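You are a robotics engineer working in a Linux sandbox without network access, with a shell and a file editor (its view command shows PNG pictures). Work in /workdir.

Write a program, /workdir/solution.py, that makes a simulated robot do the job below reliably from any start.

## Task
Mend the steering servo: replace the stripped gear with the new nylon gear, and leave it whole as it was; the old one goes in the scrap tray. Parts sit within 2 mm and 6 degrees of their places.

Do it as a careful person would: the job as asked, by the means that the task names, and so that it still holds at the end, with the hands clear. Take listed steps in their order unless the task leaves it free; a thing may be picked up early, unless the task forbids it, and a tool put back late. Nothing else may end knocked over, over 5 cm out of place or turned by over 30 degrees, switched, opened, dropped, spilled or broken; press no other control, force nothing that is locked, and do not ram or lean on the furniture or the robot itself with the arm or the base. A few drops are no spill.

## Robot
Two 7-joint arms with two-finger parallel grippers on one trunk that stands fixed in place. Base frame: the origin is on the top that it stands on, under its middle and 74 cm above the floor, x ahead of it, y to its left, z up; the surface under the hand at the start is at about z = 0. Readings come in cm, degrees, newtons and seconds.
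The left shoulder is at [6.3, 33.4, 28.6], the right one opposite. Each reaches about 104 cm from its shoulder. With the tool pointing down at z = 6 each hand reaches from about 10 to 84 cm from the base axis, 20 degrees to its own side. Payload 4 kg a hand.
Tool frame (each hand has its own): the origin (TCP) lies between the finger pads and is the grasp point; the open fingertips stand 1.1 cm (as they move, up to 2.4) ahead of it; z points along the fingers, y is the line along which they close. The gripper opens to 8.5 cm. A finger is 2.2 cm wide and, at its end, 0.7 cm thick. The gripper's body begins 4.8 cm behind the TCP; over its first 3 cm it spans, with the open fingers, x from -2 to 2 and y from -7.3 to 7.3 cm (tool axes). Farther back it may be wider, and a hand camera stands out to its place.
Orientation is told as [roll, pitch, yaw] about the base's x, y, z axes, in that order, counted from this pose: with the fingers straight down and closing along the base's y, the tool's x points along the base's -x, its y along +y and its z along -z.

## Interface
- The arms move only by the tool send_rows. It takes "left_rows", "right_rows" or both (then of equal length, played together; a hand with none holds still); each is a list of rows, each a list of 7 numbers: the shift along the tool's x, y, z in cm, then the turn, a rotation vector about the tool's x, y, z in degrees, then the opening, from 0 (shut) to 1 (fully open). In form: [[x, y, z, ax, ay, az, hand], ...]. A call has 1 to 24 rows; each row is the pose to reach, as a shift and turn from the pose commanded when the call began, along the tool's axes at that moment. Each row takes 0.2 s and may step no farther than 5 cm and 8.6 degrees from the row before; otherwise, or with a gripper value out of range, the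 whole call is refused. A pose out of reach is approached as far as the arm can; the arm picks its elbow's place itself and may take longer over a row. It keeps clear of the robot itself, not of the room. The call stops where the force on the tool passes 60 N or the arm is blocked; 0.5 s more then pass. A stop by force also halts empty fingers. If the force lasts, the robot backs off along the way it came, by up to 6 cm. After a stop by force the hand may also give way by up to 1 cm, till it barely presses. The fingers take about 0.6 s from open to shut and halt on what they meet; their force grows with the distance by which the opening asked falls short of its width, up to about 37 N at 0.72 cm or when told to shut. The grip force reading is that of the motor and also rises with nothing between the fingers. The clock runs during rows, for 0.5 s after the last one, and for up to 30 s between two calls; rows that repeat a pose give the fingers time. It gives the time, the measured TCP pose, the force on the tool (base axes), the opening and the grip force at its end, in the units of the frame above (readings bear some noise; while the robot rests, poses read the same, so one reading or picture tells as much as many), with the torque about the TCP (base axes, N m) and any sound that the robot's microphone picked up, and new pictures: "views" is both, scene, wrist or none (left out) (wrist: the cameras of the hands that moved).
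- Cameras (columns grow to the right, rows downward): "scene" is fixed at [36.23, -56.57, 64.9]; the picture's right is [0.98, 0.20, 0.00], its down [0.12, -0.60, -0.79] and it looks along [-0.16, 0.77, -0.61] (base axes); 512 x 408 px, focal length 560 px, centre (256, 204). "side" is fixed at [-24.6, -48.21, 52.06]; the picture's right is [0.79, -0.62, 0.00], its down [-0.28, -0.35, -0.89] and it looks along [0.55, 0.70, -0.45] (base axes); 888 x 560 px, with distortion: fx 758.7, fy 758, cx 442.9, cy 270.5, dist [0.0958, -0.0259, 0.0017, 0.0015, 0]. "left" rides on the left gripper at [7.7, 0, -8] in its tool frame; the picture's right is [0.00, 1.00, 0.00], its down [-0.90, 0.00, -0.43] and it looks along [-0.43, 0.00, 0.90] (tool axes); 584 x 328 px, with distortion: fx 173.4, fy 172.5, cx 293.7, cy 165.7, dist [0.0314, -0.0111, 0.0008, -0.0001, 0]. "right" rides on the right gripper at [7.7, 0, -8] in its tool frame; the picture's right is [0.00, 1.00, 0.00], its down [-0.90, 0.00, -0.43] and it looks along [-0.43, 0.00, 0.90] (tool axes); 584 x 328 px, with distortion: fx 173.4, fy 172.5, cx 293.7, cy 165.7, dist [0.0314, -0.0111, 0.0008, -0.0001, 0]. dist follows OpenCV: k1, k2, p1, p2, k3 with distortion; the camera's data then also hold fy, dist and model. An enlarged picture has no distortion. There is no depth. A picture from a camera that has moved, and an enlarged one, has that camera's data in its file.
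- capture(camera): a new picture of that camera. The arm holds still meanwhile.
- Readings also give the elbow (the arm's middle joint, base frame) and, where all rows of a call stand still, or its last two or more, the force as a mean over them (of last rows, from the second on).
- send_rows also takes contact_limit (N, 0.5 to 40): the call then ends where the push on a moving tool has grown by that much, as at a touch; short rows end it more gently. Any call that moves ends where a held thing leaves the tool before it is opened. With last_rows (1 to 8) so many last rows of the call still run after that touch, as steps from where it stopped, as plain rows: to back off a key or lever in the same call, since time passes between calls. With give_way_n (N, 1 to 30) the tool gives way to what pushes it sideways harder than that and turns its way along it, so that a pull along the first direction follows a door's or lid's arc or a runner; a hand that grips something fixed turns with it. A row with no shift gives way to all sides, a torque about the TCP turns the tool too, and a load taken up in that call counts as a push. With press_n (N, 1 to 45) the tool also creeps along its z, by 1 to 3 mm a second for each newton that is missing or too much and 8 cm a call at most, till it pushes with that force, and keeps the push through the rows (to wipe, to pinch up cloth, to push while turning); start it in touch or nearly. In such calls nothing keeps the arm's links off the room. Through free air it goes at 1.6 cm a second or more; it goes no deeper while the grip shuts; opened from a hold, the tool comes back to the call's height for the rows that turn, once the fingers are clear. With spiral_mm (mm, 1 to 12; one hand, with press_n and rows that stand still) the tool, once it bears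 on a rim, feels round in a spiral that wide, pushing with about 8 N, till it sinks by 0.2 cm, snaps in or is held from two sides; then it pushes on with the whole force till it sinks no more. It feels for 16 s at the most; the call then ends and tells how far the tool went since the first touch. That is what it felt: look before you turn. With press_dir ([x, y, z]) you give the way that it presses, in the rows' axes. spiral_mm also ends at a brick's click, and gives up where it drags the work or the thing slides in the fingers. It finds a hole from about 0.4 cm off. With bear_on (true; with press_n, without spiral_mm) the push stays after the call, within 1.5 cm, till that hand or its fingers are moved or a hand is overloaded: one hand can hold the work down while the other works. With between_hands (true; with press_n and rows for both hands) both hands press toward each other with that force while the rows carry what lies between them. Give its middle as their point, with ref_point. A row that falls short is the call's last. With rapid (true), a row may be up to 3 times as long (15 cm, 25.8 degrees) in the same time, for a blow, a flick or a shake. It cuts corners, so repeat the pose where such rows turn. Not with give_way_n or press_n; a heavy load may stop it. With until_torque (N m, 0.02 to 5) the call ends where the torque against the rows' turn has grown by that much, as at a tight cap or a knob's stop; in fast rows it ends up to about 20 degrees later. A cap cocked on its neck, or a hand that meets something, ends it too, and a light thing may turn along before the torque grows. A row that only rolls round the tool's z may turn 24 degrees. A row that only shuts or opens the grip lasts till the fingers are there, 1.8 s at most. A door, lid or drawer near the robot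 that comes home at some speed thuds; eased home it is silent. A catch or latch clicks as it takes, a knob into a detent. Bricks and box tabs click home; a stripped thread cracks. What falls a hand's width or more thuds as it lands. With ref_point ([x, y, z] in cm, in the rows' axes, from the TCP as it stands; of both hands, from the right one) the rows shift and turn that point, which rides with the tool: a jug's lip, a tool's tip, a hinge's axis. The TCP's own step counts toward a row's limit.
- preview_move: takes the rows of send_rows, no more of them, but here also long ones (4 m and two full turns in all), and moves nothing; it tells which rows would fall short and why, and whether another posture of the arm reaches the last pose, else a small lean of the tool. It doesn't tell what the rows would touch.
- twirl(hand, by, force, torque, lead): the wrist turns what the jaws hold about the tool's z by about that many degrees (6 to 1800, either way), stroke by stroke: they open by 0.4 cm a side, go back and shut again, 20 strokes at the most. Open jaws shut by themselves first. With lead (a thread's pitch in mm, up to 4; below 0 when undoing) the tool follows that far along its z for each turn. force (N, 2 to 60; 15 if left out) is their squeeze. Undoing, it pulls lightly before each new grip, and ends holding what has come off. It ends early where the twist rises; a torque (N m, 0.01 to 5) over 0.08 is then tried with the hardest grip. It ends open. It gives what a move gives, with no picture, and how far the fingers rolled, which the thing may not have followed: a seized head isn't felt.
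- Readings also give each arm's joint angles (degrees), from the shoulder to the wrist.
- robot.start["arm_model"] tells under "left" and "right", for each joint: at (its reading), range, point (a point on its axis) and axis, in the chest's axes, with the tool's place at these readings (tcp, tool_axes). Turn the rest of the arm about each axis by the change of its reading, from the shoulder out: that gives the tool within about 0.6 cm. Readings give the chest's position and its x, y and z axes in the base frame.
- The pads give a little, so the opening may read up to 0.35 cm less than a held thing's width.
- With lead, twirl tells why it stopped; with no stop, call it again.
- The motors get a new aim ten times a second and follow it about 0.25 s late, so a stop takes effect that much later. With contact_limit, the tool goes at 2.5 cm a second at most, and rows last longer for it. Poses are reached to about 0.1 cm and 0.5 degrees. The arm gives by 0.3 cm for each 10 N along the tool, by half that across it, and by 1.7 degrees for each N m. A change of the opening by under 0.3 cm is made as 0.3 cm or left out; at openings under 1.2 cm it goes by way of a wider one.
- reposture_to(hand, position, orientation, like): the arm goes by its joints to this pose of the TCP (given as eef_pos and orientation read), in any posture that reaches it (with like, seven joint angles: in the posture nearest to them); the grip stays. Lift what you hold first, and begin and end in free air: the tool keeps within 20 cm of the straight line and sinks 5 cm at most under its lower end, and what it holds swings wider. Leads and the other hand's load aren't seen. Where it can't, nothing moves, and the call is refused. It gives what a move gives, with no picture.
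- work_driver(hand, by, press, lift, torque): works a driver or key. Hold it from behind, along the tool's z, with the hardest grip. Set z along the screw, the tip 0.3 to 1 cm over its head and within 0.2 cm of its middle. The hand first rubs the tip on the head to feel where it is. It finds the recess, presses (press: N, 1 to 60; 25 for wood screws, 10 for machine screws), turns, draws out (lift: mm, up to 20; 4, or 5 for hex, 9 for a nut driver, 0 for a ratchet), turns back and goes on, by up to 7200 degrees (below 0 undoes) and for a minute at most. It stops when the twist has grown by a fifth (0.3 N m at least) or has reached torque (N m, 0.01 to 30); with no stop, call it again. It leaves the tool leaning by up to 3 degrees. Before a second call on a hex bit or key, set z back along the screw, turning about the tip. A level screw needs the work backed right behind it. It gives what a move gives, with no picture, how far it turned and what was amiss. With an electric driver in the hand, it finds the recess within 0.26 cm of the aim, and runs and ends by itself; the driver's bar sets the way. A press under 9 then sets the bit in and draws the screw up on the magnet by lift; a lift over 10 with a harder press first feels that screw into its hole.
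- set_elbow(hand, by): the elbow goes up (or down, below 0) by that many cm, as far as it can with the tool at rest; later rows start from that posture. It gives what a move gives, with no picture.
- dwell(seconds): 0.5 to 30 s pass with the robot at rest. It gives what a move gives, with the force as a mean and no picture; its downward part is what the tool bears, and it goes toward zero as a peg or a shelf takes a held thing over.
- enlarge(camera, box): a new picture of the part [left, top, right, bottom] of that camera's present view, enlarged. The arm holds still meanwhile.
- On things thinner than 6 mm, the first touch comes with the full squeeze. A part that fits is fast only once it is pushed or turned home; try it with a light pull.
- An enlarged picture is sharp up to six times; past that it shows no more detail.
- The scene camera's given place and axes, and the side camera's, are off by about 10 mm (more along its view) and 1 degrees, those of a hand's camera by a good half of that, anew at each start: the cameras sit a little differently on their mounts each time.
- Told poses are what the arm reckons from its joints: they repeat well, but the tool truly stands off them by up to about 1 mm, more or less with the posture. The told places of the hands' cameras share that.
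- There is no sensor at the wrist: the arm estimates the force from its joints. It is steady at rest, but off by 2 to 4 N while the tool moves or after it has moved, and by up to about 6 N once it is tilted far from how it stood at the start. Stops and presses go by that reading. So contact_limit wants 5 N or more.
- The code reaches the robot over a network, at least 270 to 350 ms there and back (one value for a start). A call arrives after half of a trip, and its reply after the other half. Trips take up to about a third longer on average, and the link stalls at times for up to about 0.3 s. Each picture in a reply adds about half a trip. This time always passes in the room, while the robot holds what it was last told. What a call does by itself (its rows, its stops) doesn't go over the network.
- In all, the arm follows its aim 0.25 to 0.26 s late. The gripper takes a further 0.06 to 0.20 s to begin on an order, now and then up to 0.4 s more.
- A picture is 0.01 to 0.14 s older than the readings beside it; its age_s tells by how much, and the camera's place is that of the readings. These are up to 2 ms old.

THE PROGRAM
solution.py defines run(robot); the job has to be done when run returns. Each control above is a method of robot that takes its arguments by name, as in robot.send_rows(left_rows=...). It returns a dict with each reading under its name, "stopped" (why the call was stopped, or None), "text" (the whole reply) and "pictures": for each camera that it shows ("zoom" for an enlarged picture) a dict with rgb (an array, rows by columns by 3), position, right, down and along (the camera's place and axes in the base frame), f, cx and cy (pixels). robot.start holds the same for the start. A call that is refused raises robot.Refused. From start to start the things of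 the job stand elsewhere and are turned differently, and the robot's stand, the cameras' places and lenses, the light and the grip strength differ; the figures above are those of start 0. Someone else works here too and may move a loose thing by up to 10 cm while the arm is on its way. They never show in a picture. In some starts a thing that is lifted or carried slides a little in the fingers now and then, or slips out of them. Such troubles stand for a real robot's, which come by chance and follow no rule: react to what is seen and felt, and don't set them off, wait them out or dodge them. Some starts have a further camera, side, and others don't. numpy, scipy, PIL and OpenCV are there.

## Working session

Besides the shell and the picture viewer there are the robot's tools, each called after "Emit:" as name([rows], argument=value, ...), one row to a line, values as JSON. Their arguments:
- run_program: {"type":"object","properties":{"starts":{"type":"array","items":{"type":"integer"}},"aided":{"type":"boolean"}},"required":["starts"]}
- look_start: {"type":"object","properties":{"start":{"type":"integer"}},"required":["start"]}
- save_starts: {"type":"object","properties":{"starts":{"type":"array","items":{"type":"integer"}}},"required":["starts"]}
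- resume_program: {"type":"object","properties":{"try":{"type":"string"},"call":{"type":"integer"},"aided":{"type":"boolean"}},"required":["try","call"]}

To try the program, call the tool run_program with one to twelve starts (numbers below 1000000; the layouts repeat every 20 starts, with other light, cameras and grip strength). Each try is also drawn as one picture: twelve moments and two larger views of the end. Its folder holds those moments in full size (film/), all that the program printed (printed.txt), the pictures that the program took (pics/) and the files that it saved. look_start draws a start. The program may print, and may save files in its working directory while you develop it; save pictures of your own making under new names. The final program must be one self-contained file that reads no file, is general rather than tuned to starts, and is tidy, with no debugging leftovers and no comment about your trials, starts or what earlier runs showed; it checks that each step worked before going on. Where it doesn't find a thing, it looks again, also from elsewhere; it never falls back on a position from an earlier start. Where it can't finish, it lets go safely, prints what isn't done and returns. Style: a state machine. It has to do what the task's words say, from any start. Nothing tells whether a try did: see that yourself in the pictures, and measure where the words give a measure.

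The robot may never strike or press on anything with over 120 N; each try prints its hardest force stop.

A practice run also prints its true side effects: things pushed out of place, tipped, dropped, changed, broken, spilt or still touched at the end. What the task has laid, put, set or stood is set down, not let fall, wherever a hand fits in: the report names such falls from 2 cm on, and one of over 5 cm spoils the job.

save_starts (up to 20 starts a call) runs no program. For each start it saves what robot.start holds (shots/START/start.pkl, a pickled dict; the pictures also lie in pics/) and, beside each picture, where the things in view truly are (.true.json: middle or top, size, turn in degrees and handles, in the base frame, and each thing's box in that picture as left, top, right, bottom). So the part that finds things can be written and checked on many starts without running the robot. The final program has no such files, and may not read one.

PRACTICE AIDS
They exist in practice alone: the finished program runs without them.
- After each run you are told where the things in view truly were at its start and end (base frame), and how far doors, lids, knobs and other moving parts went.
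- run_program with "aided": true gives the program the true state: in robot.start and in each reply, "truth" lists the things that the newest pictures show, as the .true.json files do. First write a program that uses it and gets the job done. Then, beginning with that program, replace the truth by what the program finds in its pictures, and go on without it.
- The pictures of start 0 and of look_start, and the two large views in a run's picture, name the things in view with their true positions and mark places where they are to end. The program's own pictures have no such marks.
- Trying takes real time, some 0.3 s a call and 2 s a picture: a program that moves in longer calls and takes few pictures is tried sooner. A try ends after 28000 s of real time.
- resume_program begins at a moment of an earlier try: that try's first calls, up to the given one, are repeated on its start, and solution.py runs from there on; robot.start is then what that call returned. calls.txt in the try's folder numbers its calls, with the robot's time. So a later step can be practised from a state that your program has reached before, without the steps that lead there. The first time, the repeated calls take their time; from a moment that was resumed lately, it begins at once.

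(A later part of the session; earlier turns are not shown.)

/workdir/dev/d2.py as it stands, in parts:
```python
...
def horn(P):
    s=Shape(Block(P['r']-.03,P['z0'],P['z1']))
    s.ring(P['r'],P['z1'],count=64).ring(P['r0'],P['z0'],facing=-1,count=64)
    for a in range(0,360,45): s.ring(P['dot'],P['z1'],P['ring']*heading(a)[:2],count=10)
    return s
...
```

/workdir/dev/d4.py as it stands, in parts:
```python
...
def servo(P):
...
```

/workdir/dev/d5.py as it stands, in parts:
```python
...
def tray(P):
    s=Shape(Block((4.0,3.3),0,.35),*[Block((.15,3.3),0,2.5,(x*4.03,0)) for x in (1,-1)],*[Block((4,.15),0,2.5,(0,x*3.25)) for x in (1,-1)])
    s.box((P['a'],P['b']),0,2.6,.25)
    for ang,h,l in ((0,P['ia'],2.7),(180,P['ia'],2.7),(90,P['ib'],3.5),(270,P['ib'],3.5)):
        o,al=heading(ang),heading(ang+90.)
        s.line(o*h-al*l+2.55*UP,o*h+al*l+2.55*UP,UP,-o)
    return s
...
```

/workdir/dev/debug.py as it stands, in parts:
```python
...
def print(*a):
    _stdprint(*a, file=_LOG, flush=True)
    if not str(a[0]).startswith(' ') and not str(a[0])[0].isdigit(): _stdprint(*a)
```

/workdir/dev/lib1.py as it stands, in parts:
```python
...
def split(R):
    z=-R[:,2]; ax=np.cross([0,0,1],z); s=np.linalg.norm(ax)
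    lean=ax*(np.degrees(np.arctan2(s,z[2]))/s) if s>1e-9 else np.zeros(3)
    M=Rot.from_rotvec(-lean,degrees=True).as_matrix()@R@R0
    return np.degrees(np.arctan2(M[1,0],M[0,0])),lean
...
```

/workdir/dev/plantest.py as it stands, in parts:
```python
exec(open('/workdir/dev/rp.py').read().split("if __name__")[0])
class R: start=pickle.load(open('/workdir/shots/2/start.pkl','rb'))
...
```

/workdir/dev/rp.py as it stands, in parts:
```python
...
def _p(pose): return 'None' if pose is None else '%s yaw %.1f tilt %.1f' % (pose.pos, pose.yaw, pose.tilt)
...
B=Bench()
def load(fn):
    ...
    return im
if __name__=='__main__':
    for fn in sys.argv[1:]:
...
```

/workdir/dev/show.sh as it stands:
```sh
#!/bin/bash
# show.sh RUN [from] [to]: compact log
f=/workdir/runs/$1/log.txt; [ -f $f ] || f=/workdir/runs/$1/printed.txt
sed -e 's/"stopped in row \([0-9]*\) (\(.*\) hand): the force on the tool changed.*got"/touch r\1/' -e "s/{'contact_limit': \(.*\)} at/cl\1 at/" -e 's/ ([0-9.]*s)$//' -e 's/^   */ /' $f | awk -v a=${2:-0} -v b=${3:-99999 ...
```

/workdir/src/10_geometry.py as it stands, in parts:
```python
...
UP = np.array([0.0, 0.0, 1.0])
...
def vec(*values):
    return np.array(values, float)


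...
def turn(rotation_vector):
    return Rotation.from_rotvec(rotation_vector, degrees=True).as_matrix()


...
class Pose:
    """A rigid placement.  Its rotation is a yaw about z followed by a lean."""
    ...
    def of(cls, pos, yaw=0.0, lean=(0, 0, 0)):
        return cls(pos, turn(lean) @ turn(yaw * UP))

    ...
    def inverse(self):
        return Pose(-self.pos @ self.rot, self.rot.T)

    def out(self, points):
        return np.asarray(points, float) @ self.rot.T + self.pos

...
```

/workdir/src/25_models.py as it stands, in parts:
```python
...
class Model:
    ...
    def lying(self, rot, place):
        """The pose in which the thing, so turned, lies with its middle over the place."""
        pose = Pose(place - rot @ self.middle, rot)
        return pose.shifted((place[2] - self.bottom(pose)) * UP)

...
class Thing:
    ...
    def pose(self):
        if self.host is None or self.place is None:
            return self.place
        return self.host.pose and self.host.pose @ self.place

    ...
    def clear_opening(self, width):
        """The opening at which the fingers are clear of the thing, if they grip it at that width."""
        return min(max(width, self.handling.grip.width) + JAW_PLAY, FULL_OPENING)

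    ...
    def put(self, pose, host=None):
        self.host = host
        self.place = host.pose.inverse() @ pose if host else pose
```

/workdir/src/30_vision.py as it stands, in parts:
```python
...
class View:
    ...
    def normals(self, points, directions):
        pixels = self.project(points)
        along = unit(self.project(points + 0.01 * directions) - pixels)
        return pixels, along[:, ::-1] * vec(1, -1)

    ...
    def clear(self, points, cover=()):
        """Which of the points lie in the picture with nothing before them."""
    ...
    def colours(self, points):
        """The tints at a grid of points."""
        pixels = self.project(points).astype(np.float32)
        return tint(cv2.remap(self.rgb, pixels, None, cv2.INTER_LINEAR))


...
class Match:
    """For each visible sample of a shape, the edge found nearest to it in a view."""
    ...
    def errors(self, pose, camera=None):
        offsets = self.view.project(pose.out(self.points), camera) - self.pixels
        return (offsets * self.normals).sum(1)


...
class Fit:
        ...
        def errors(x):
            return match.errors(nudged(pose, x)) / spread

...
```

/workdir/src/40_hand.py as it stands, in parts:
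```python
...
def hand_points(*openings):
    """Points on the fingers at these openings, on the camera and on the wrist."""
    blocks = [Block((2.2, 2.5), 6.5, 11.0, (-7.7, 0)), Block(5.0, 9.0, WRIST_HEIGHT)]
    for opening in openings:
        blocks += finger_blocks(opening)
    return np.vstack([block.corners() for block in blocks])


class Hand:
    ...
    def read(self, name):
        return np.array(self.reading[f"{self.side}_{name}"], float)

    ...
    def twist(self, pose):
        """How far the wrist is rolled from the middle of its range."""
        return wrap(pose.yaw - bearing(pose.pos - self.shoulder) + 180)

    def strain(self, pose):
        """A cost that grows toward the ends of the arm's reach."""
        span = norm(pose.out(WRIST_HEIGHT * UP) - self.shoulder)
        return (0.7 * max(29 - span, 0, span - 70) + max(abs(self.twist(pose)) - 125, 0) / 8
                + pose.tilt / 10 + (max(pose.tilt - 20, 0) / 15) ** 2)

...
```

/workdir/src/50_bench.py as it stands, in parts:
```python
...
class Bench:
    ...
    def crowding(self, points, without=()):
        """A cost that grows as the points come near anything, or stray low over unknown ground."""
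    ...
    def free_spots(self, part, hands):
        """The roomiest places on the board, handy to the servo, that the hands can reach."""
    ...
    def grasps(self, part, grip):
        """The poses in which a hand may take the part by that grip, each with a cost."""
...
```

View /workdir/runs/026_start121/film.png

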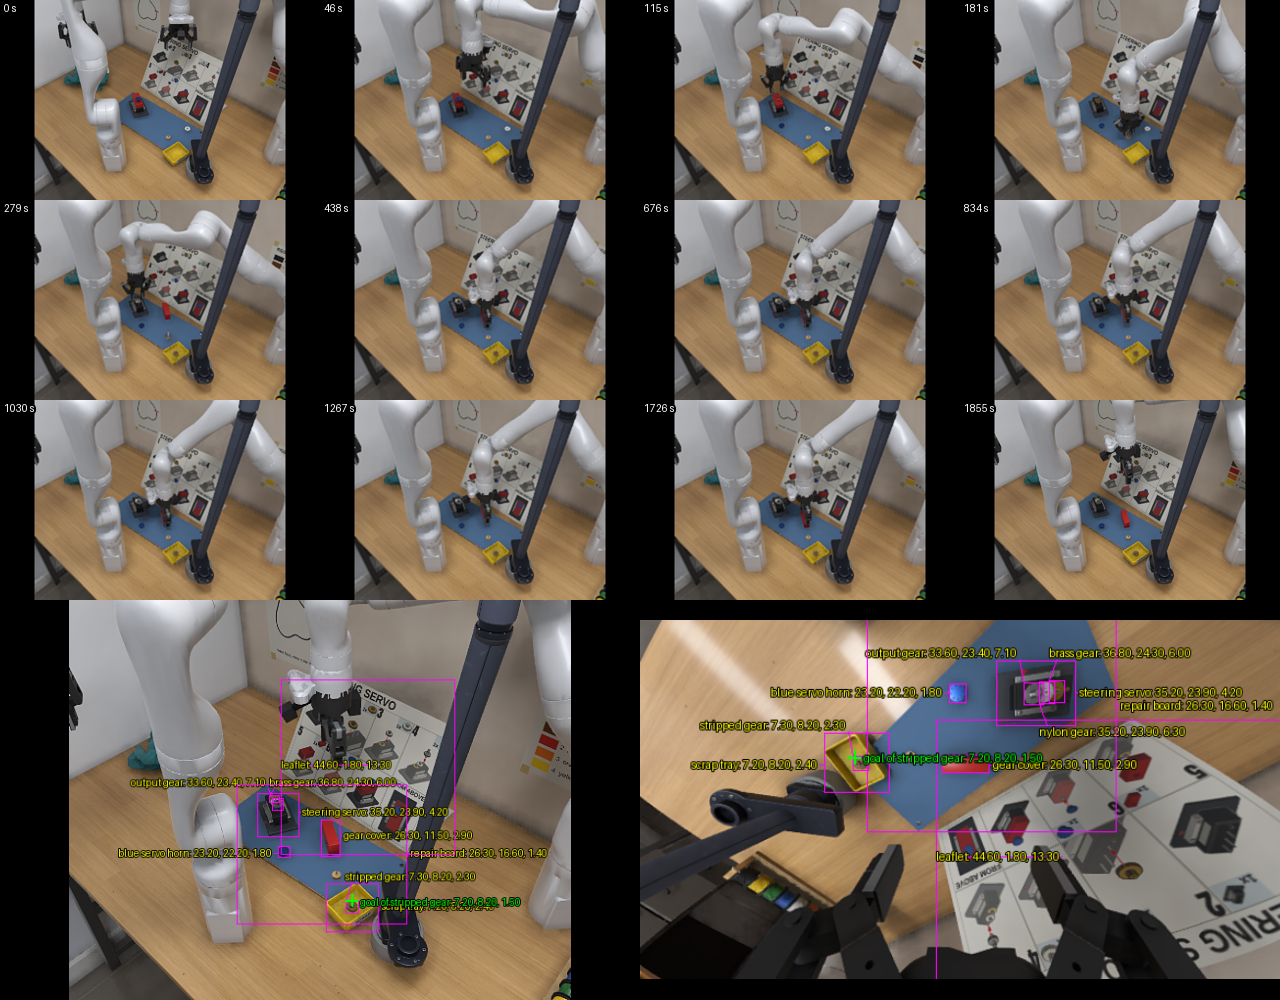

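```bash
cd /workdir && cat > dev/plan121.py <<'EOF'
exec(open('/workdir/dev/rp.py').read().split("if __name__")[0])
class R: start=pickle.load(open('/workdir/shots/1/start.pkl','rb'))
B.board=Pose.of((26.3,16.6,0),-131.7); B.servo.put(Pose.of((35.21,23.8,1.1),-164.2)); B.tray.put(Pose.of((7.24,8,1.1),123.8)); B.peg.put(Pose((16.38,10.61,1.1)))
B.nylon.put(B.servo.pose@B.nylon.home if False else B.servo.pose@Pose((0,0,4.4)),B.servo); B.stripped.put(Pose((7.24,8,1.6)),B.tray); B.horn.put(Pose((23.12,22.26,1.1)))
def pitch(p): return np.degrees(np.arctan2(-p.rot[2,0],p.rot[2,2]))
for side in ('right','left'):
  hand=Hand(R,side); hand.reaches=lambda *a:True
  for place in ((31.3,10.7,1.1),(26.3,11.5,1.1)):
    part=B.cover
    rot=turn(8*UP)@turn((90,0,0))
    part.put(part.model.lying(rot,vec(*place))); print(side,_p(part.pose),'axis',part.pose.axis, 'spots',B.free_spots(part,[hand]))
    grip=part.handling.spare; pts=hand_points(grip.width,part.clear_opening(grip.width))
    for c,g in B.grasps(part,grip):
        print('   lean %.0f yaw %.0f hold tilt %.0f extra %.1f strain %.1f crowd %.1f twist %.0f'%(pitch(g),g.yaw,(part.pose.inverse()@g).tilt,c,hand.strain(g),B.crowding(g.out(pts),[part]),hand.twist(g)))
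EOF
python dev/plan121.py
```

```text
right [31.13 11.89  2.85] yaw 8.0 tilt 90.0 axis [ 0.14 -0.99  0.  ] spots [array([26.23, 11.63,  1.1 ]), array([18.25,  2.67,  1.1 ])]
   lean -63 yaw 98 hold tilt 27 extra 1.3 strain 16.7 crowd 175.1 twist -142
   lean -56 yaw 98 hold tilt 34 extra 1.7 strain 13.5 crowd 144.3 twist -142
   lean -49 yaw 98 hold tilt 41 extra 1.9 strain 10.8 crowd 132.1 twist -142
   lean -42 yaw 98 hold tilt 48 extra 1.5 strain 8.5 crowd 123.6 twist -142
   lean -35 yaw 98 hold tilt 55 extra 1.1 strain 6.6 crowd 119.7 twist -142
   lean -28 yaw 98 hold tilt 62 extra 0.6 strain 5.2 crowd 116.6 twist -142
   lean -21 yaw 98 hold tilt 69 extra 0.0 strain 4.3 crowd 111.1 twist -142
   lean -14 yaw 98 hold tilt 76 extra 0.0 strain 3.6 crowd 108.2 twist -142
   lean -7 yaw 98 hold tilt 83 extra 0.0 strain 2.9 crowd 105.5 twist -142
   lean -0 yaw 98 hold tilt 90 extra 0.0 strain 2.2 crowd 2.5 twist -142
   lean 7 yaw 98 hold tilt 97 extra 0.0 strain 2.9 crowd 2.2 twist -142
   lean 14 yaw 98 hold tilt 104 extra 0.0 strain 3.6 crowd 2.4 twist -143
   lean 21 yaw 98 hold tilt 111 extra 0.0 strain 4.3 crowd 2.6 twist -143
   lean 28 yaw 98 hold tilt 118 extra 0.0 strain 5.3 crowd 2.8 twist -143
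   lean 35 yaw 98 hold tilt 125 extra 0.0 strain 6.7 crowd 2.9 twist -143
   lean 42 yaw 98 hold tilt 132 extra 0.0 strain 8.6 crowd 2.9 twist -143
   lean 49 yaw 98 hold tilt 139 extra 0.0 strain 11.5 crowd 4.2 twist -143
   lean 56 yaw 98 hold tilt 146 extra 0.0 strain 15.9 crowd 6.2 twist -143
   lean 63 yaw 98 hold tilt 153 extra 0.0 strain 20.5 crowd 9.6 twist -143
   lean -63 yaw -82 hold tilt 153 extra 0.0 strain 18.3 crowd 148.3 twist 37
   lean -56 yaw -82 hold tilt 146 extra 0.0 strain 13.6 crowd 134.8 twist 37
   lean -49 yaw -82 hold tilt 139 extra 0.0 strain 9.3 crowd 121.6 twist 37
   lean -42 yaw -82 hold tilt 132 extra 0.0 strain 6.4 crowd 117.7 twist 37
   lean -35 yaw -82 hold tilt 125 extra 0.0 strain 4.5 crowd 116.6 twist 37
   lean -28 yaw -82 hold tilt 118 extra 0.0 strain 3.1 crowd 112.6 twist 37
   lean -21 yaw -82 hold tilt 111 extra 0.0 strain 2.1 crowd 6.6 twist 37
   lean -14 yaw -82 hold tilt 104 extra 0.0 strain 1.4 crowd 3.1 twist 37
   lean -7 yaw -82 hold tilt 97 extra 0.0 strain 0.7 crowd 2.2 twist 38
   lean -0 yaw -82 hold tilt 90 extra 0.0 strain 0.0 crowd 1.9 twist 38
   lean 7 yaw -82 hold tilt 83 extra 0.0 strain 0.7 crowd 2.5 twist 38
   lean 14 yaw -82 hold tilt 76 extra 0.0 strain 1.4 crowd 3.2 twist 38
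   lean 21 yaw -82 hold tilt 69 extra 0.0 strain 2.1 crowd 4.0 twist 38
   lean 28 yaw -82 hold tilt 62 extra 0.6 strain 3.1 crowd 106.0 twist 38
   lean 35 yaw -82 hold tilt 55 extra 1.1 strain 4.5 crowd 106.9 twist 38
   lean 42 yaw -82 hold tilt 48 extra 1.5 strain 6.4 crowd 110.7 twist 38
   lean 49 yaw -82 hold tilt 41 extra 1.9 strain 8.6 crowd 121.0 twist 38
   lean 56 yaw -82 hold tilt 34 extra 1.7 strain 11.4 crowd 132.3 twist 38
   lean 63 yaw -82 hold tilt 27 extra 1.3 strain 14.5 crowd 148.8 twist 38
right [26.13 12.69  2.85] yaw 8.0 tilt 90.0 axis [ 0.14 -0.99  0.  ] spots [array([26.23, 11.63,  1.1 ]), array([18.25,  2.67,  1.1 ])]
   lean -63 yaw 98 hold tilt 27 extra 1.3 strain 17.4 crowd 153.8 twist -148
   lean -56 yaw 98 hold tilt 34 extra 1.7 strain 14.2 crowd 127.4 twist -148
   lean -49 yaw 98 hold tilt 41 extra 1.9 strain 11.5 crowd 116.3 twist -148
   lean -42 yaw 98 hold tilt 48 extra 1.5 strain 9.2 crowd 109.5 twist -148
   lean -35 yaw 98 hold tilt 55 extra 1.1 strain 7.3 crowd 107.2 twist -148
   lean -28 yaw 98 hold tilt 62 extra 0.6 strain 5.9 crowd 105.5 twist -148
   lean -21 yaw 98 hold tilt 69 extra 0.0 strain 5.0 crowd 2.7 twist -148
   lean -14 yaw 98 hold tilt 76 extra 0.0 strain 4.3 crowd 1.6 twist -148
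   lean -7 yaw 98 hold tilt 83 extra 0.0 strain 3.6 crowd 0.9 twist -148
   lean -0 yaw 98 hold tilt 90 extra 0.0 strain 2.9 crowd 0.6 twist -148
   lean 7 yaw 98 hold tilt 97 extra 0.0 strain 3.6 crowd 0.9 twist -148
   lean 14 yaw 98 hold tilt 104 extra 0.0 strain 4.3 crowd 1.2 twist -148
   lean 21 yaw 98 hold tilt 111 extra 0.0 strain 5.0 crowd 1.4 twist -148
   lean 28 yaw 98 hold tilt 118 extra 0.0 strain 6.0 crowd 1.6 twist -148
   lean 35 yaw 98 hold tilt 125 extra 0.0 strain 7.4 crowd 1.8 twist -148
   lean 42 yaw 98 hold tilt 132 extra 0.0 strain 9.2 crowd 1.9 twist -148
   lean 49 yaw 98 hold tilt 139 extra 0.0 strain 11.7 crowd 1.9 twist -148
   lean 56 yaw 98 hold tilt 146 extra 0.0 strain 16.2 crowd 2.7 twist -148
   lean 63 yaw 98 hold tilt 153 extra 0.0 strain 20.9 crowd 108.6 twist -148
   lean -63 yaw -82 hold tilt 153 extra 0.0 strain 18.0 crowd 137.7 twist 32
   lean -56 yaw -82 hold tilt 146 extra 0.0 strain 13.3 crowd 118.1 twist 32
   lean -49 yaw -82 hold tilt 139 extra 0.0 strain 8.9 crowd 108.0 twist 32
   lean -42 yaw -82 hold tilt 132 extra 0.0 strain 6.4 crowd 5.0 twist 32
   lean -35 yaw -82 hold tilt 125 extra 0.0 strain 4.5 crowd 3.6 twist 32
   lean -28 yaw -82 hold tilt 118 extra 0.0 strain 3.1 crowd 1.6 twist 32
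   lean -21 yaw -82 hold tilt 111 extra 0.0 strain 2.1 crowd 1.4 twist 32
   lean -14 yaw -82 hold tilt 104 extra 0.0 strain 1.4 crowd 1.2 twist 32
   lean -7 yaw -82 hold tilt 97 extra 0.0 strain 0.7 crowd 0.9 twist 32
   lean -0 yaw -82 hold tilt 90 extra 0.0 strain 0.0 crowd 0.6 twist 32
   lean 7 yaw -82 hold tilt 83 extra 0.0 strain 0.7 crowd 0.9 twist 32
   lean 14 yaw -82 hold tilt 76 extra 0.0 strain 1.4 crowd 1.2 twist 32
   lean 21 yaw -82 hold tilt 69 extra 0.0 strain 2.1 crowd 1.4 twist 32
   lean 28 yaw -82 hold tilt 62 extra 0.6 strain 3.1 crowd 2.2 twist 32
   lean 35 yaw -82 hold tilt 55 extra 1.1 strain 4.5 crowd 2.3 twist 32
   lean 42 yaw -82 hold tilt 48 extra 1.5 strain 6.4 crowd 3.0 twist 32
   lean 49 yaw -82 hold tilt 41 extra 1.9 strain 8.6 crowd 107.9 twist 32
   lean 56 yaw -82 hold tilt 34 extra 1.7 strain 11.4 crowd 114.6 twist 32
   lean 63 yaw -82 hold tilt 27 extra 1.3 strain 14.5 crowd 126.4 twist 32
left [31.13 11.89  2.85] yaw 8.0 tilt 90.0 axis [ 0.14 -0.99  0.  ] spots [array([25.9 , 11.25,  1.1 ]), array([18.25,  2.67,  1.1 ])]
   lean -63 yaw 98 hold tilt 27 extra 1.3 strain 14.5 crowd 175.1 twist -39
   lean -56 yaw 98 hold tilt 34 extra 1.7 strain 11.4 crowd 144.3 twist -39
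   lean -49 yaw 98 hold tilt 41 extra 1.9 strain 8.6 crowd 132.1 twist -39
   lean -42 yaw 98 hold tilt 48 extra 1.5 strain 6.4 crowd 123.6 twist -39
   lean -35 yaw 98 hold tilt 55 extra 1.1 strain 4.5 crowd 119.7 twist -39
   lean -28 yaw 98 hold tilt 62 extra 0.6 strain 3.1 crowd 116.6 twist -39
   lean -21 yaw 98 hold tilt 69 extra 0.0 strain 2.1 crowd 111.1 twist -40
   lean -14 yaw 98 hold tilt 76 extra 0.0 strain 1.4 crowd 108.2 twist -40
   lean -7 yaw 98 hold tilt 83 extra 0.0 strain 0.7 crowd 105.5 twist -40
   lean -0 yaw 98 hold tilt 90 extra 0.0 strain 0.0 crowd 2.5 twist -40
   lean 7 yaw 98 hold tilt 97 extra 0.0 strain 0.7 crowd 2.2 twist -40
   lean 14 yaw 98 hold tilt 104 extra 0.0 strain 1.4 crowd 2.4 twist -40
   lean 21 yaw 98 hold tilt 111 extra 0.0 strain 3.8 crowd 2.6 twist -40
   lean 28 yaw 98 hold tilt 118 extra 0.0 strain 6.1 crowd 2.8 twist -40
   lean 35 yaw 98 hold tilt 125 extra 0.0 strain 8.5 crowd 2.9 twist -40
   lean 42 yaw 98 hold tilt 132 extra 0.0 strain 10.9 crowd 2.9 twist -40
   lean 49 yaw 98 hold tilt 139 extra 0.0 strain 13.2 crowd 4.2 twist -40
   lean 56 yaw 98 hold tilt 146 extra 0.0 strain 15.4 crowd 6.2 twist -40
   lean 63 yaw 98 hold tilt 153 extra 0.0 strain 17.6 crowd 9.6 twist -40
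   lean -63 yaw -82 hold tilt 153 extra 0.0 strain 19.4 crowd 148.3 twist 140
   lean -56 yaw -82 hold tilt 146 extra 0.0 strain 17.3 crowd 134.8 twist 140
   lean -49 yaw -82 hold tilt 139 extra 0.0 strain 15.1 crowd 121.6 twist 140
   lean -42 yaw -82 hold tilt 132 extra 0.0 strain 12.8 crowd 117.7 twist 140
   lean -35 yaw -82 hold tilt 125 extra 0.0 strain 10.4 crowd 116.6 twist 140
   lean -28 yaw -82 hold tilt 118 extra 0.0 strain 8.0 crowd 112.6 twist 140
   lean -21 yaw -82 hold tilt 111 extra 0.0 strain 5.7 crowd 6.6 twist 140
   lean -14 yaw -82 hold tilt 104 extra 0.0 strain 3.3 crowd 3.1 twist 140
   lean -7 yaw -82 hold tilt 97 extra 0.0 strain 2.6 crowd 2.2 twist 140
   lean -0 yaw -82 hold tilt 90 extra 0.0 strain 1.9 crowd 1.9 twist 140
   lean 7 yaw -82 hold tilt 83 extra 0.0 strain 2.6 crowd 2.5 twist 140
   lean 14 yaw -82 hold tilt 76 extra 0.0 strain 3.3 crowd 3.2 twist 140
   lean 21 yaw -82 hold tilt 69 extra 0.0 strain 4.0 crowd 4.0 twist 140
   lean 28 yaw -82 hold tilt 62 extra 0.6 strain 5.1 crowd 106.0 twist 141
   lean 35 yaw -82 hold tilt 55 extra 1.1 strain 6.5 crowd 106.9 twist 141
   lean 42 yaw -82 hold tilt 48 extra 1.5 strain 8.4 crowd 110.7 twist 141
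   lean 49 yaw -82 hold tilt 41 extra 1.9 strain 10.7 crowd 121.0 twist 141
   lean 56 yaw -82 hold tilt 34 extra 1.7 strain 13.4 crowd 132.3 twist 141
   lean 63 yaw -82 hold tilt 27 extra 1.3 strain 16.5 crowd 148.8 twist 141
left [26.13 12.69  2.85] yaw 8.0 tilt 90.0 axis [ 0.14 -0.99  0.  ] spots [array([25.9 , 11.25,  1.1 ]), array([18.25,  2.67,  1.1 ])]
   lean -63 yaw 98 hold tilt 27 extra 1.3 strain 14.5 crowd 153.8 twist -34
   lean -56 yaw 98 hold tilt 34 extra 1.7 strain 11.4 crowd 127.4 twist -34
   lean -49 yaw 98 hold tilt 41 extra 1.9 strain 8.6 crowd 116.3 twist -34
   lean -42 yaw 98 hold tilt 48 extra 1.5 strain 6.4 crowd 109.5 twist -34
   lean -35 yaw 98 hold tilt 55 extra 1.1 strain 4.5 crowd 107.2 twist -34
   lean -28 yaw 98 hold tilt 62 extra 0.6 strain 3.1 crowd 105.5 twist -34
   lean -21 yaw 98 hold tilt 69 extra 0.0 strain 2.1 crowd 2.7 twist -34
   lean -14 yaw 98 hold tilt 76 extra 0.0 strain 1.4 crowd 1.6 twist -34
   lean -7 yaw 98 hold tilt 83 extra 0.0 strain 0.7 crowd 0.9 twist -34
   lean -0 yaw 98 hold tilt 90 extra 0.0 strain 0.0 crowd 0.6 twist -34
   lean 7 yaw 98 hold tilt 97 extra 0.0 strain 1.8 crowd 0.9 twist -34
   lean 14 yaw 98 hold tilt 104 extra 0.0 strain 4.6 crowd 1.2 twist -34
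   lean 21 yaw 98 hold tilt 111 extra 0.0 strain 7.1 crowd 1.4 twist -34
   lean 28 yaw 98 hold tilt 118 extra 0.0 strain 9.6 crowd 1.6 twist -34
   lean 35 yaw 98 hold tilt 125 extra 0.0 strain 12.1 crowd 1.8 twist -35
   lean 42 yaw 98 hold tilt 132 extra 0.0 strain 14.4 crowd 1.9 twist -35
   lean 49 yaw 98 hold tilt 139 extra 0.0 strain 16.5 crowd 1.9 twist -35
   lean 56 yaw 98 hold tilt 146 extra 0.0 strain 18.5 crowd 2.7 twist -35
   lean 63 yaw 98 hold tilt 153 extra 0.0 strain 20.3 crowd 108.6 twist -35
   lean -63 yaw -82 hold tilt 153 extra 0.0 strain 22.9 crowd 137.7 twist 145
   lean -56 yaw -82 hold tilt 146 extra 0.0 strain 21.0 crowd 118.1 twist 145
   lean -49 yaw -82 hold tilt 139 extra 0.0 strain 19.1 crowd 108.0 twist 145
   lean -42 yaw -82 hold tilt 132 extra 0.0 strain 17.0 crowd 5.0 twist 145
   lean -35 yaw -82 hold tilt 125 extra 0.0 strain 14.6 crowd 3.6 twist 145
   lean -28 yaw -82 hold tilt 118 extra 0.0 strain 12.1 crowd 1.6 twist 146
   lean -21 yaw -82 hold tilt 111 extra 0.0 strain 9.7 crowd 1.4 twist 146
   lean -14 yaw -82 hold tilt 104 extra 0.0 strain 7.1 crowd 1.2 twist 146
   lean -7 yaw -82 hold tilt 97 extra 0.0 strain 4.4 crowd 0.9 twist 146
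   lean -0 yaw -82 hold tilt 90 extra 0.0 strain 2.6 crowd 0.6 twist 146
   lean 7 yaw -82 hold tilt 83 extra 0.0 strain 3.3 crowd 0.9 twist 146
   lean 14 yaw -82 hold tilt 76 extra 0.0 strain 4.0 crowd 1.2 twist 146
   lean 21 yaw -82 hold tilt 69 extra 0.0 strain 4.7 crowd 1.4 twist 146
   lean 28 yaw -82 hold tilt 62 extra 0.6 strain 5.7 crowd 2.2 twist 146
   lean 35 yaw -82 hold tilt 55 extra 1.1 strain 7.2 crowd 2.3 twist 146
   lean 42 yaw -82 hold tilt 48 extra 1.5 strain 9.0 crowd 3.0 twist 146
   lean 49 yaw -82 hold tilt 41 extra 1.9 strain 11.3 crowd 107.9 twist 146
   lean 56 yaw -82 hold tilt 34 extra 1.7 strain 14.0 crowd 114.6 twist 146
   lean 63 yaw -82 hold tilt 27 extra 1.3 strain 17.2 crowd 126.4 twist 146
```

```bash
cd /workdir && dev/show.sh 026_start119 | grep -n -A60 "DROP" | cut -c1-200 | head -90
```

```text
206:DROP ('servo horn', 'servo')
207- 397.8 CARRY right servo horn -> servo
208-CARRY: the servo horn left the fingers
209- 397.8 RECOVER right servo horn -> servo
210- TRUE steering servo [31.4, 14.3, 4.2] -137.0 0; nylon gear [31.4, 14.3, 6.3] -76.0 0; output gear [30.2, 13.1, 7.1] -134.0 0; gear cover [31.6, 14.4, 6.5] -137.0 0; blue servo horn [42.6, 2.1, 0.
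211- 399.4 SEARCH right servo horn -> servo
212- L064 n=235 share 0.53 [25.37 12.78  2.21] yaw 105.9 tilt 79.4
213- L065 n=94 share 0.61 [30.96 15.75  3.2 ] yaw -124.1 tilt 85.0
214- L066 n=47 share 0.57 [30.57 16.52  2.2 ] yaw -122.2 tilt 83.7
215- L067 n=94 share 0.58 [27.9  15.77  3.36] yaw 33.9 tilt 94.9
216- L068 n=47 share 0.62 [30.56 10.47  2.17] yaw 24.5 tilt 75.2
217- L069 n=47 share 0.42 [30.72 -0.67  2.32] yaw 74.3 tilt 83.7
218- servo horn in scrap tray: [ 2.18 -2.64  1.11] yaw -9.3 tilt 83.9 
219- 436.3 PLAN right servo horn -> servo
220- grasp [31.13 -0.68  3.99] yaw 179.3 tilt 35.0 berth [36.81  6.04  2.19] yaw 115.0 tilt 78.0 goal [37.    6.19  3.92] yaw -140.0 tilt 40.7 lift 0.0
221- 436.3 APPROACH right servo horn -> None
222- L070 n=60 share 0.68 [27.36 -1.62  1.1 ] yaw 173.7 tilt 0.0
223- L071 n=1 share 0.68 [27.36 -1.62  1.1 ] yaw 173.7 tilt 0.0
224- L072 n=1 share 0.29 [26.73  2.12  2.25] yaw 158.0 tilt 84.5
225- L073 n=94 share 0.43 [27.64  0.59  2.6 ] yaw -178.9 tilt 82.6
226- servo horn in scrap tray: [-0.05 -2.22  1.57] yaw 7.4 tilt 82.6 
227- 449.3 PLAN right servo horn -> servo
228- 449.3 SWAP right servo horn -> servo
229- 0.0 CALIBRATE left servo horn -> servo
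230- unreachable [31.45 14.36 14.  ] yaw -106.5 tilt 0.0
231- unreachable [31.45 14.36 14.  ] yaw -126.5 tilt 0.0
232- unreachable [31.45 14.36 14.  ] yaw -156.5 tilt 0.0
233- L074 n=3 share 0.75 [31.15 14.96  1.66] yaw -137.7 tilt 0.6
234- mount [-0.   -0.2   0.42] [0.73 0.15 0.07] [31.4  14.87  1.1 ] yaw -137.6 tilt 0.0 misfit 0.000
235- L075 n=3 share 0.74 [31.16 14.86  1.12] yaw -137.7 tilt 0.1
236- mount [ 0.53 -0.18  0.43] [0.67 0.19 0.  ] [31.3  14.33  1.1 ] yaw -137.6 tilt 0.0 misfit 0.001
237- L076 n=3 share 0.75 [31.36 14.44  0.99] yaw -137.6 tilt 0.6
238- mount [ 0.52 -0.32  0.33] [0.55 0.35 0.11] [31.41 14.3   1.1 ] yaw -137.7 tilt 0.0 misfit 0.019
239- L077 n=3 share 0.66 [31.36 14.4   0.95] yaw -137.5 tilt 1.2
240- mount [ 0.56 -0.17  0.35] [0.86 0.21 0.17] [31.38 14.31  1.1 ] yaw -137.7 tilt 0.0 misfit 0.030
241- L078 n=3 share 0.80 [31.35 14.3   1.11] yaw -137.7 tilt 0.5
242- mount [ 0.56 -0.22  0.34] [0.76 0.21 0.11] [31.38 14.31  1.1 ] yaw -137.6 tilt 0.0 misfit 0.027
243- 488.4 PLAN left servo horn -> servo
244- 488.4 SWAP left servo horn -> servo
245- 458.3 PLAN right servo horn -> servo
246- 458.3 SWAP right servo horn -> servo
247- 497.5 PLAN left servo horn -> servo
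248-PLAN: there is no way to move the servo horn
249- 497.5 ABANDON left servo horn -> servo
250- TRUE steering servo [31.4, 14.3, 4.2] -137.0 0; nylon gear [31.4, 14.3, 6.3] -76.0 0; output gear [30.2, 13.1, 7.1] -134.0 0; gear cover [31.6, 14.4, 6.5] -137.0 0; blue servo horn [42.6, 2.1, 0.
251- 497.5 WITHDRAW left servo horn -> servo
252- 497.5 REPORT left servo horn -> servo
253-Not done: the servo horn is not in the servo
```

```bash
cd /workdir && cat dev/regress.py; grep -h "TRUE" runs/02[456]_*/log.txt | tr ';' '\n' | grep -v " 0$" | grep -E "gear|horn" | awk '{print $1,$2,$3,$NF}' | sed 's/\[.*,//' | sort | uniq -c | sort -k2 | head -40; nproc
```

```text
import os; os.environ['OMP_NUM_THREADS']='1'; os.environ['OPENBLAS_NUM_THREADS']='1'
exec(open('/workdir/dev/rp.py').read().split("if __name__")[0])
cv2.setNumThreads(1)
from multiprocessing import Pool
def one(fn):
    d=load(fn)
    if d['name'] in ('scrap tray','peg'): return None
    f=locate(d['model'],d['view'],d['guesses'],d['radius'],d['slack'],d['cover']); r=d['result']
    m=d['thing'].model.middle
    dd=9 if f.pose is None or r is None else norm(f.pose.out(m)-r.out(m)); da=99 if dd==9 else np.degrees(np.arccos(min(1,f.pose.axis@r.axis)))
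    return dict(fn=fn,name=d['name'],held=d['held']==d['name'],n=len(d['guesses']),was=d['share'],now=f.share,dd=dd,da=da,p=_p(f.pose),q=_p(r))
files=[f for p in sys.argv[1:] for f in sorted(glob.glob('/workdir/runs/%s*/L*.pkl'%p))]
R=[r for r in Pool(os.cpu_count()).map(one,files,8) if r]
json.dump(R,open('/tmp/regress.json','w'))
for key in sorted({(r['name'],r['held']) for r in R}):
    S=[r for r in R if (r['name'],r['held'])==key and r['was']>0.42]
    if S: print(key,len(S),'was %.2f now %.2f min %.2f'%(np.mean([r['was'] for r in S]),np.mean([r['now'] for r in S]),min(r['now'] for r in S)),'dd50 %.3f dd95 %.3f'%tuple(np.percentile([r['dd'] for r in S],[50,95])))
for r in R:
    if (r['was']>0.42)!=(r['now']>0.42) or r['was']>0.42 and (r['dd']>0.25 or r['da']>3): print(r['fn'][14:-4],r['name'],'H'*r['held'],r['n'],'%.2f -> %.2f'%(r['was'],r['now']),'dd %.2f da %.1f'%(r['dd'],r['da']),r['p'])
      2 blue servo horn 180
      3 blue servo horn 55
     27 gear cover  180
      1 gear cover  51
      1 gear cover  60
      2 gear cover  61
      2 gear cover  90
      4 nylon gear  138
      2 nylon gear  140
      3 nylon gear  180
      2 nylon gear  32
      1 nylon gear  6
     31 output gear  115
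      3 output gear  2
      1 output gear  3
      2 stripped gear  138
      1 stripped gear  8
2
```

```bash
cd /workdir && cat > dev/pinned.py <<'EOF'
exec(open('/workdir/dev/rp.py').read().split("if __name__")[0])
R=[]
for fn in [f for p in sys.argv[1:] for f in sorted(glob.glob('/workdir/runs/%s*/L*.pkl'%p))]:
    d=pickle.load(open(fn,'rb'))
    if d['name'] in ('scrap tray','peg','servo') or d['share']<0.42: continue
    d=load(fn); m=d['model']; v=d['view']; pose=d['result']
    M=Match(m.detail,pose,v,0.04,0.015,d['cover']); ok=np.abs(M.errors(pose))<2; n=M.normals[ok]
    pin=np.linalg.eigvalsh(n.T@n)[0]
    body=pose.out(m.core); shown=v.clear(body,d['cover'])
    t=np.median(v.colours(body[None,shown])[0],0) if shown.any() else vec(9,9,9)
    R.append(dict(fn=fn[14:-4],name=d['name'],held=d['held']==d['name'],n=len(d['guesses']),share=d['share'],pin=pin,fit=int(ok.sum()),tilt=pose.tilt,t=t,w=t[0]-t[1]))
pickle.dump(R,open('/tmp/pin.pkl','wb'))
for name in sorted({r['name'] for r in R}):
    for held in (0,1):
        S=[r for r in R if r['name']==name and r['held']==held]
        if S: print(name,held,len(S),'pin',np.percentile([r['pin'] for r in S],[0,2,10,50]),'warm',np.percentile([r['w'] for r in S],[0,2,10,50,90,98,100]))
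for r in sorted(R,key=lambda r:r['pin'])[:45]: print(r['fn'],r['name'],r['held'],r['n'],'share %.2f pin %.1f fit %d tilt %.0f'%(r['share'],r['pin'],r['fit'],r['tilt']),r['t'])
EOF
python dev/pinned.py 023_ 024_ 026_
```

```text
gear cover 0 270 pin [ 3.75 10.84 30.79 37.58] warm [-0.12  0.4   0.66  0.98  1.08  1.12  1.2 ]
gear cover 1 177 pin [10.47 19.39 24.64 41.2 ] warm [0.76 0.77 0.87 1.07 1.22 1.24 1.26]
nylon gear 0 165 pin [ 0.65 27.51 63.04 97.98] warm [-0.19 -0.15 -0.03  0.03  0.08  0.11  0.53]
nylon gear 1 85 pin [35.   36.02 38.6  65.28] warm [-0.17 -0.13 -0.02  0.06  0.08  0.13  0.13]
output gear 0 210 pin [ 0.07 69.73 82.54 92.48] warm [-0.25 -0.21 -0.07  0.    0.3   0.32  0.53]
output gear 1 112 pin [59.33 61.38 64.15 68.3 ] warm [-0.25 -0.17 -0.07  0.02  0.08  0.11  0.12]
servo horn 0 164 pin [ 0.    0.06 57.   59.89] warm [-1.37 -1.21 -1.14 -0.99 -0.32  0.    1.35]
servo horn 1 108 pin [34.36 35.73 43.88 46.5 ] warm [-1.36 -1.3  -1.16 -1.08 -0.93 -0.8  -0.67]
stripped gear 0 121 pin [38.23 46.65 70.22 75.38] warm [0.28 0.31 0.42 0.5  0.56 0.69 0.75]
stripped gear 1 70 pin [35.19 41.32 51.21 59.3 ] warm [0.15 0.18 0.44 0.53 0.64 0.69 0.73]
026_start119/L065 servo horn False 94 share 0.61 pin 0.0 fit 52 tilt 85 [0.   0.   5.58]
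026_start119/L066 servo horn False 47 share 0.57 pin 0.0 fit 43 tilt 84 [-0.02  0.02  4.85]
026_start119/L068 servo horn False 47 share 0.62 pin 0.0 fit 23 tilt 75 [-0.02  0.03  4.31]
026_start127/L061 servo horn False 235 share 0.69 pin 0.0 fit 22 tilt 85 [ 1.05 -0.15  4.36]
024_start127/L032 output gear False 62 share 0.68 pin 0.1 fit 30 tilt 109 [-0.05  0.    4.64]
026_start119/L067 servo horn False 94 share 0.58 pin 0.2 fit 45 tilt 95 [0.   0.   4.92]
026_start125/L040 nylon gear False 248 share 0.69 pin 0.6 fit 51 tilt 83 [0.   0.   5.56]
026_start119/L073 servo horn False 94 share 0.43 pin 0.7 fit 57 tilt 83 [ 0.22 -1.14  4.27]
026_start119/L069 servo horn False 47 share 0.42 pin 0.7 fit 90 tilt 84 [-0.16  0.11  4.02]
026_start131/L040 nylon gear False 124 share 0.43 pin 1.5 fit 42 tilt 62 [ 0.22 -0.31  4.59]
026_start131/L064 gear cover False 720 share 0.51 pin 3.8 fit 57 tilt 92 [-0.05  0.07  4.82]
024_start131/L057 gear cover False 480 share 0.63 pin 4.0 fit 36 tilt 179 [9. 9. 9.]
024_start122/L027 output gear False 31 share 0.45 pin 6.2 fit 27 tilt 112 [ 0.19 -0.35  5.12]
026_start120/L021 gear cover False 1 share 0.51 pin 8.7 fit 40 tilt 84 [ 0.95 -0.13  4.59]
026_start120/L020 gear cover False 1 share 0.50 pin 9.6 fit 41 tilt 85 [ 0.91 -0.13  4.54]
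026_start121/L091 gear cover True 1 share 0.50 pin 10.5 fit 112 tilt 90 [1.13 0.01 4.  ]
026_start120/L019 gear cover False 1080 share 0.63 pin 10.5 fit 45 tilt 86 [ 1.06 -0.15  4.34]
023_start105/L057 gear cover False 480 share 0.57 pin 10.7 fit 40 tilt 2 [9. 9. 9.]
026_start119/L064 servo horn False 235 share 0.53 pin 10.8 fit 30 tilt 79 [ 0.91 -0.03  4.58]
024_start120/L018 gear cover False 240 share 0.63 pin 11.1 fit 48 tilt 178 [9. 9. 9.]
024_start131/L061 gear cover False 480 share 0.86 pin 11.2 fit 76 tilt 179 [0.86 0.   4.08]
023_start101/L070 gear cover False 1 share 0.85 pin 14.0 fit 90 tilt 1 [ 0.82 -0.01  4.47]
026_start121/L080 gear cover True 1 share 0.49 pin 16.6 fit 126 tilt 88 [ 1.16 -0.08  3.94]
026_start121/L019 gear cover False 360 share 0.78 pin 17.1 fit 93 tilt 91 [ 0.87 -0.01  4.69]
026_start121/L175 gear cover True 1 share 0.51 pin 18.0 fit 123 tilt 89 [ 1.14 -0.05  4.02]
026_start121/L136 gear cover True 1 share 0.53 pin 19.3 fit 122 tilt 90 [1.09 0.03 3.83]
023_start116/L072 gear cover False 1 share 0.81 pin 19.3 fit 94 tilt 1 [ 0.79 -0.05  4.4 ]
026_start121/L085 gear cover True 1 share 0.46 pin 19.5 fit 128 tilt 88 [ 1.13 -0.08  3.95]
026_start128/L073 gear cover False 1 share 0.83 pin 19.9 fit 95 tilt 1 [0.68 0.01 4.77]
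026_start121/L110 gear cover True 1 share 0.48 pin 20.0 fit 128 tilt 89 [ 1.15 -0.06  3.93]
026_start122/L070 gear cover False 1 share 0.86 pin 20.9 fit 98 tilt 1 [0.66 0.   4.77]
026_start121/L205 gear cover True 1 share 0.48 pin 20.9 fit 125 tilt 89 [ 1.11 -0.08  4.01]
026_start125/L087 gear cover False 1 share 0.89 pin 21.3 fit 98 tilt 1 [ 0.93 -0.04  4.48]
023_start118/L074 gear cover False 1 share 0.87 pin 21.8 fit 97 tilt 1 [0.9  0.01 4.56]
026_start123/L078 gear cover False 1 share 0.84 pin 21.9 fit 97 tilt 2 [ 0.94 -0.06  4.45]
024_start121/L017 gear cover False 1 share 0.79 pin 21.9 fit 107 tilt 2 [ 0.67 -0.01  4.55]
023_start113/L076 gear cover False 1 share 0.91 pin 22.0 fit 98 tilt 1 [0.89 0.1  4.47]
026_start121/L145 gear cover True 1 share 0.49 pin 22.0 fit 136 tilt 88 [ 1.13 -0.06  3.97]
023_start108/L074 gear cover False 1 share 0.85 pin 22.1 fit 96 tilt 3 [0.83 0.02 4.86]
026_start121/L130 gear cover True 1 share 0.53 pin 22.1 fit 132 tilt 88 [ 1.15 -0.06  3.96]
026_start121/L206 gear cover True 1 share 0.52 pin 22.3 fit 131 tilt 89 [1.1  0.01 3.98]
026_start121/L170 gear cover True 1 share 0.49 pin 22.4 fit 123 tilt 88 [ 1.15 -0.08  4.05]
026_start121/L100 gear cover True 1 share 0.50 pin 22.4 fit 133 tilt 88 [ 1.15 -0.08  3.92]
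026_start121/L055 gear cover True 1 share 0.50 pin 22.7 fit 132 tilt 89 [ 1.13 -0.06  3.97]
023_start115/L070 gear cover False 1 share 0.87 pin 22.7 fit 94 tilt 1 [ 0.96 -0.04  4.37]
```

```bash
cd /workdir && for d in runs/0*; do f=$d/log.txt; [ -f $f ] || f=$d/printed.txt; [ -f $f ] || continue; if ! grep -q "^DROP" $f && grep -q -i "slipped out\|left the fingers\|left the tool" $f; then echo "== $d"; grep -i -B3 -m1 "slipped out\|left the fingers" $f | cut -c1-200; fi; done; grep -h "n=1080\|n=720" runs/026*/log.txt | head -5
```

```text
== runs/023_start105
== runs/023_start112
== runs/024_start127
 151.6 GRASP right output gear -> peg
      send {'contact_limit': 6.0} at [32.06 15.93  8.54] err [ 0.01  0.01 -0.03] F [ 0.5 -2.3 -0.3] w 3.37 
 162.7 CARRY right output gear -> peg
CARRY: something slipped out of the right hand
      L019 n=1080 share 0.63 [31.1   7.94  2.86] yaw -116.4 tilt 85.6 (2.1s)
      L064 n=720 share 0.51 [34.27 11.34  5.13] yaw 160.2 tilt 92.1 (1.7s)
```

```bash
cd /workdir && for d in runs/023_start105 runs/023_start112; do echo == $d; grep -n -i -B6 -A12 "left the tool" $d/log.txt | cut -c1-250 | head -40; done; grep -l "slid in" runs/0*/log.txt runs/0*/printed.txt | head -30
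```

```text
== runs/023_start105
163- 310.6 APPROACH right gear cover -> servo
164-      L055 n=1 share 0.93 [42.85 18.38  1.15] yaw -142.3 tilt 0.3 (0.1s)
165-      L056 n=1 share 0.91 [42.83 18.39  1.12] yaw -142.4 tilt 0.4 (0.1s)
166- 318.8 GRASP right gear cover -> servo
167-      send {'contact_limit': 6.0} at [42.85 18.33  3.86] err [ 0.02 -0.03 -0.05] F [ 1.8 -1.2  1.7] w 4.65 
168- 331.5 CARRY right gear cover -> servo
169:      send  at [36.51 12.83 14.1 ] err [6.72 6.87 0.08] F [0.6 2.1 0.9] w 2.52 ['heard: thud', 'stopped in row 4 (right hand): the held thing left the tool; the commanded pose is now the measured one']
170-CARRY: the right hand did not get where it was sent
171- 333.1 RECOVER right gear cover -> servo
172- 333.1 SEARCH right gear cover -> servo
173-      L057 n=480 share 0.57 [32.83  8.2   2.17] yaw -141.8 tilt 1.9 (0.9s)
174- 336.3 PLAN right gear cover -> servo
175- 336.3 SWAP right gear cover -> servo
176-      send  at [36.45 12.84 44.48] err [-0.07 -0.02 -0.52] F [0.  0.7 0.4] w 2.52 ['right hand out of reach, approached as far as the arm can: row 9 (row 9: joint 6 at its end (1 is at the shoulder); short by 0.6 cm and 0.0 degrees)']
177-  14.4 CALIBRATE left gear cover -> servo
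178-      L058 n=3 share 0.67 [32.51  7.72  1.17] yaw -142.7 tilt 0.2 (0.2s)
179-      mount [ 0.   -0.01  0.01] [-0.14  0.12  0.06] [32.56  7.79  1.1 ] yaw -142.7 tilt 0.0 misfit 0.000
180-      L059 n=3 share 0.64 [32.26  8.31  0.75] yaw -142.9 tilt 0.4 (0.1s)
181-      mount [ 0.11 -0.38 -0.32] [0.02 0.09 0.02] [32.09  7.68  1.1 ] yaw -142.7 tilt 0.0 misfit 0.018
== runs/023_start112
49-      send {'contact_limit': 6.0} at [34.23 14.18  7.94] err [-0.06  0.04 -0.02] F [ 0.7 -0.7  3.6] w 4.64 
50-      send  at [34.26 14.19  9.25] err [-0.03  0.05  0.04] F [-1.5  0.5  0.3] w 3.49 ['heard: pop']
51- 121.3 CARRY right gear cover -> None
52-      L018 n=1 share 0.86 [42.23 18.64 11.16] yaw -135.9 tilt 0.6 (0.1s)
53-         gear cover in hand: [ 0.05 -0.04 -2.84] yaw 0.0 tilt 0.6 [-0.59 -0.17  0.  ]
54- 123.1 ALIGN right gear cover -> None
55:      send  at [44.56 20.86  6.96] err [ 0.04 -0.02  0.02] F [-2.8 -0.9  1.8] w 2.53 ['stopped in row 7 (right hand): the held thing left the tool; the commanded pose is now the measured one']
56-ALIGN: the right hand did not get where it was sent
57- 126.5 RECOVER right gear cover -> None
58- 130.5 SEARCH right gear cover -> None
59-      L019 n=240 share 0.87 [44.54 20.78  1.15] yaw -135.9 tilt 0.6 (0.5s)
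60- 133.7 PLAN right output gear -> peg
61-      grasp [32.65 12.51  8.57] yaw -135.3 tilt 0.0 berth [23.56  2.02  1.6 ] yaw 144.7 tilt 0.0 goal [23.23  2.25  4.67] yaw 144.7 tilt 0.0 lift 0.0 (1.1s)
62- 133.7 APPROACH right output gear -> peg
63-      L020 n=1 share 0.64 [34.14 13.95  1.1 ] yaw -135.2 tilt 0.0 (0.1s)
64-      L021 n=1 share 0.88 [32.94 12.79  5.56] yaw -132.0 tilt 0.1 (0.2s)
65-         output gear in servo: [ 1.7  -0.01  4.4 ] yaw 3.3 tilt 0.0 
66- 141.2 GRASP right output gear -> peg
67-      send {'contact_limit': 6.0} at [32.62 12.45  8.51] err [-0.04 -0.01 -0.07] F [-2.8  0.2  3.6] w 3.46 
runs/023_start108/log.txt
runs/024_start131/log.txt
runs/026_start124/log.txt
runs/023_start108/printed.txt
runs/024_start131/printed.txt
runs/026_start124/printed.txt
```

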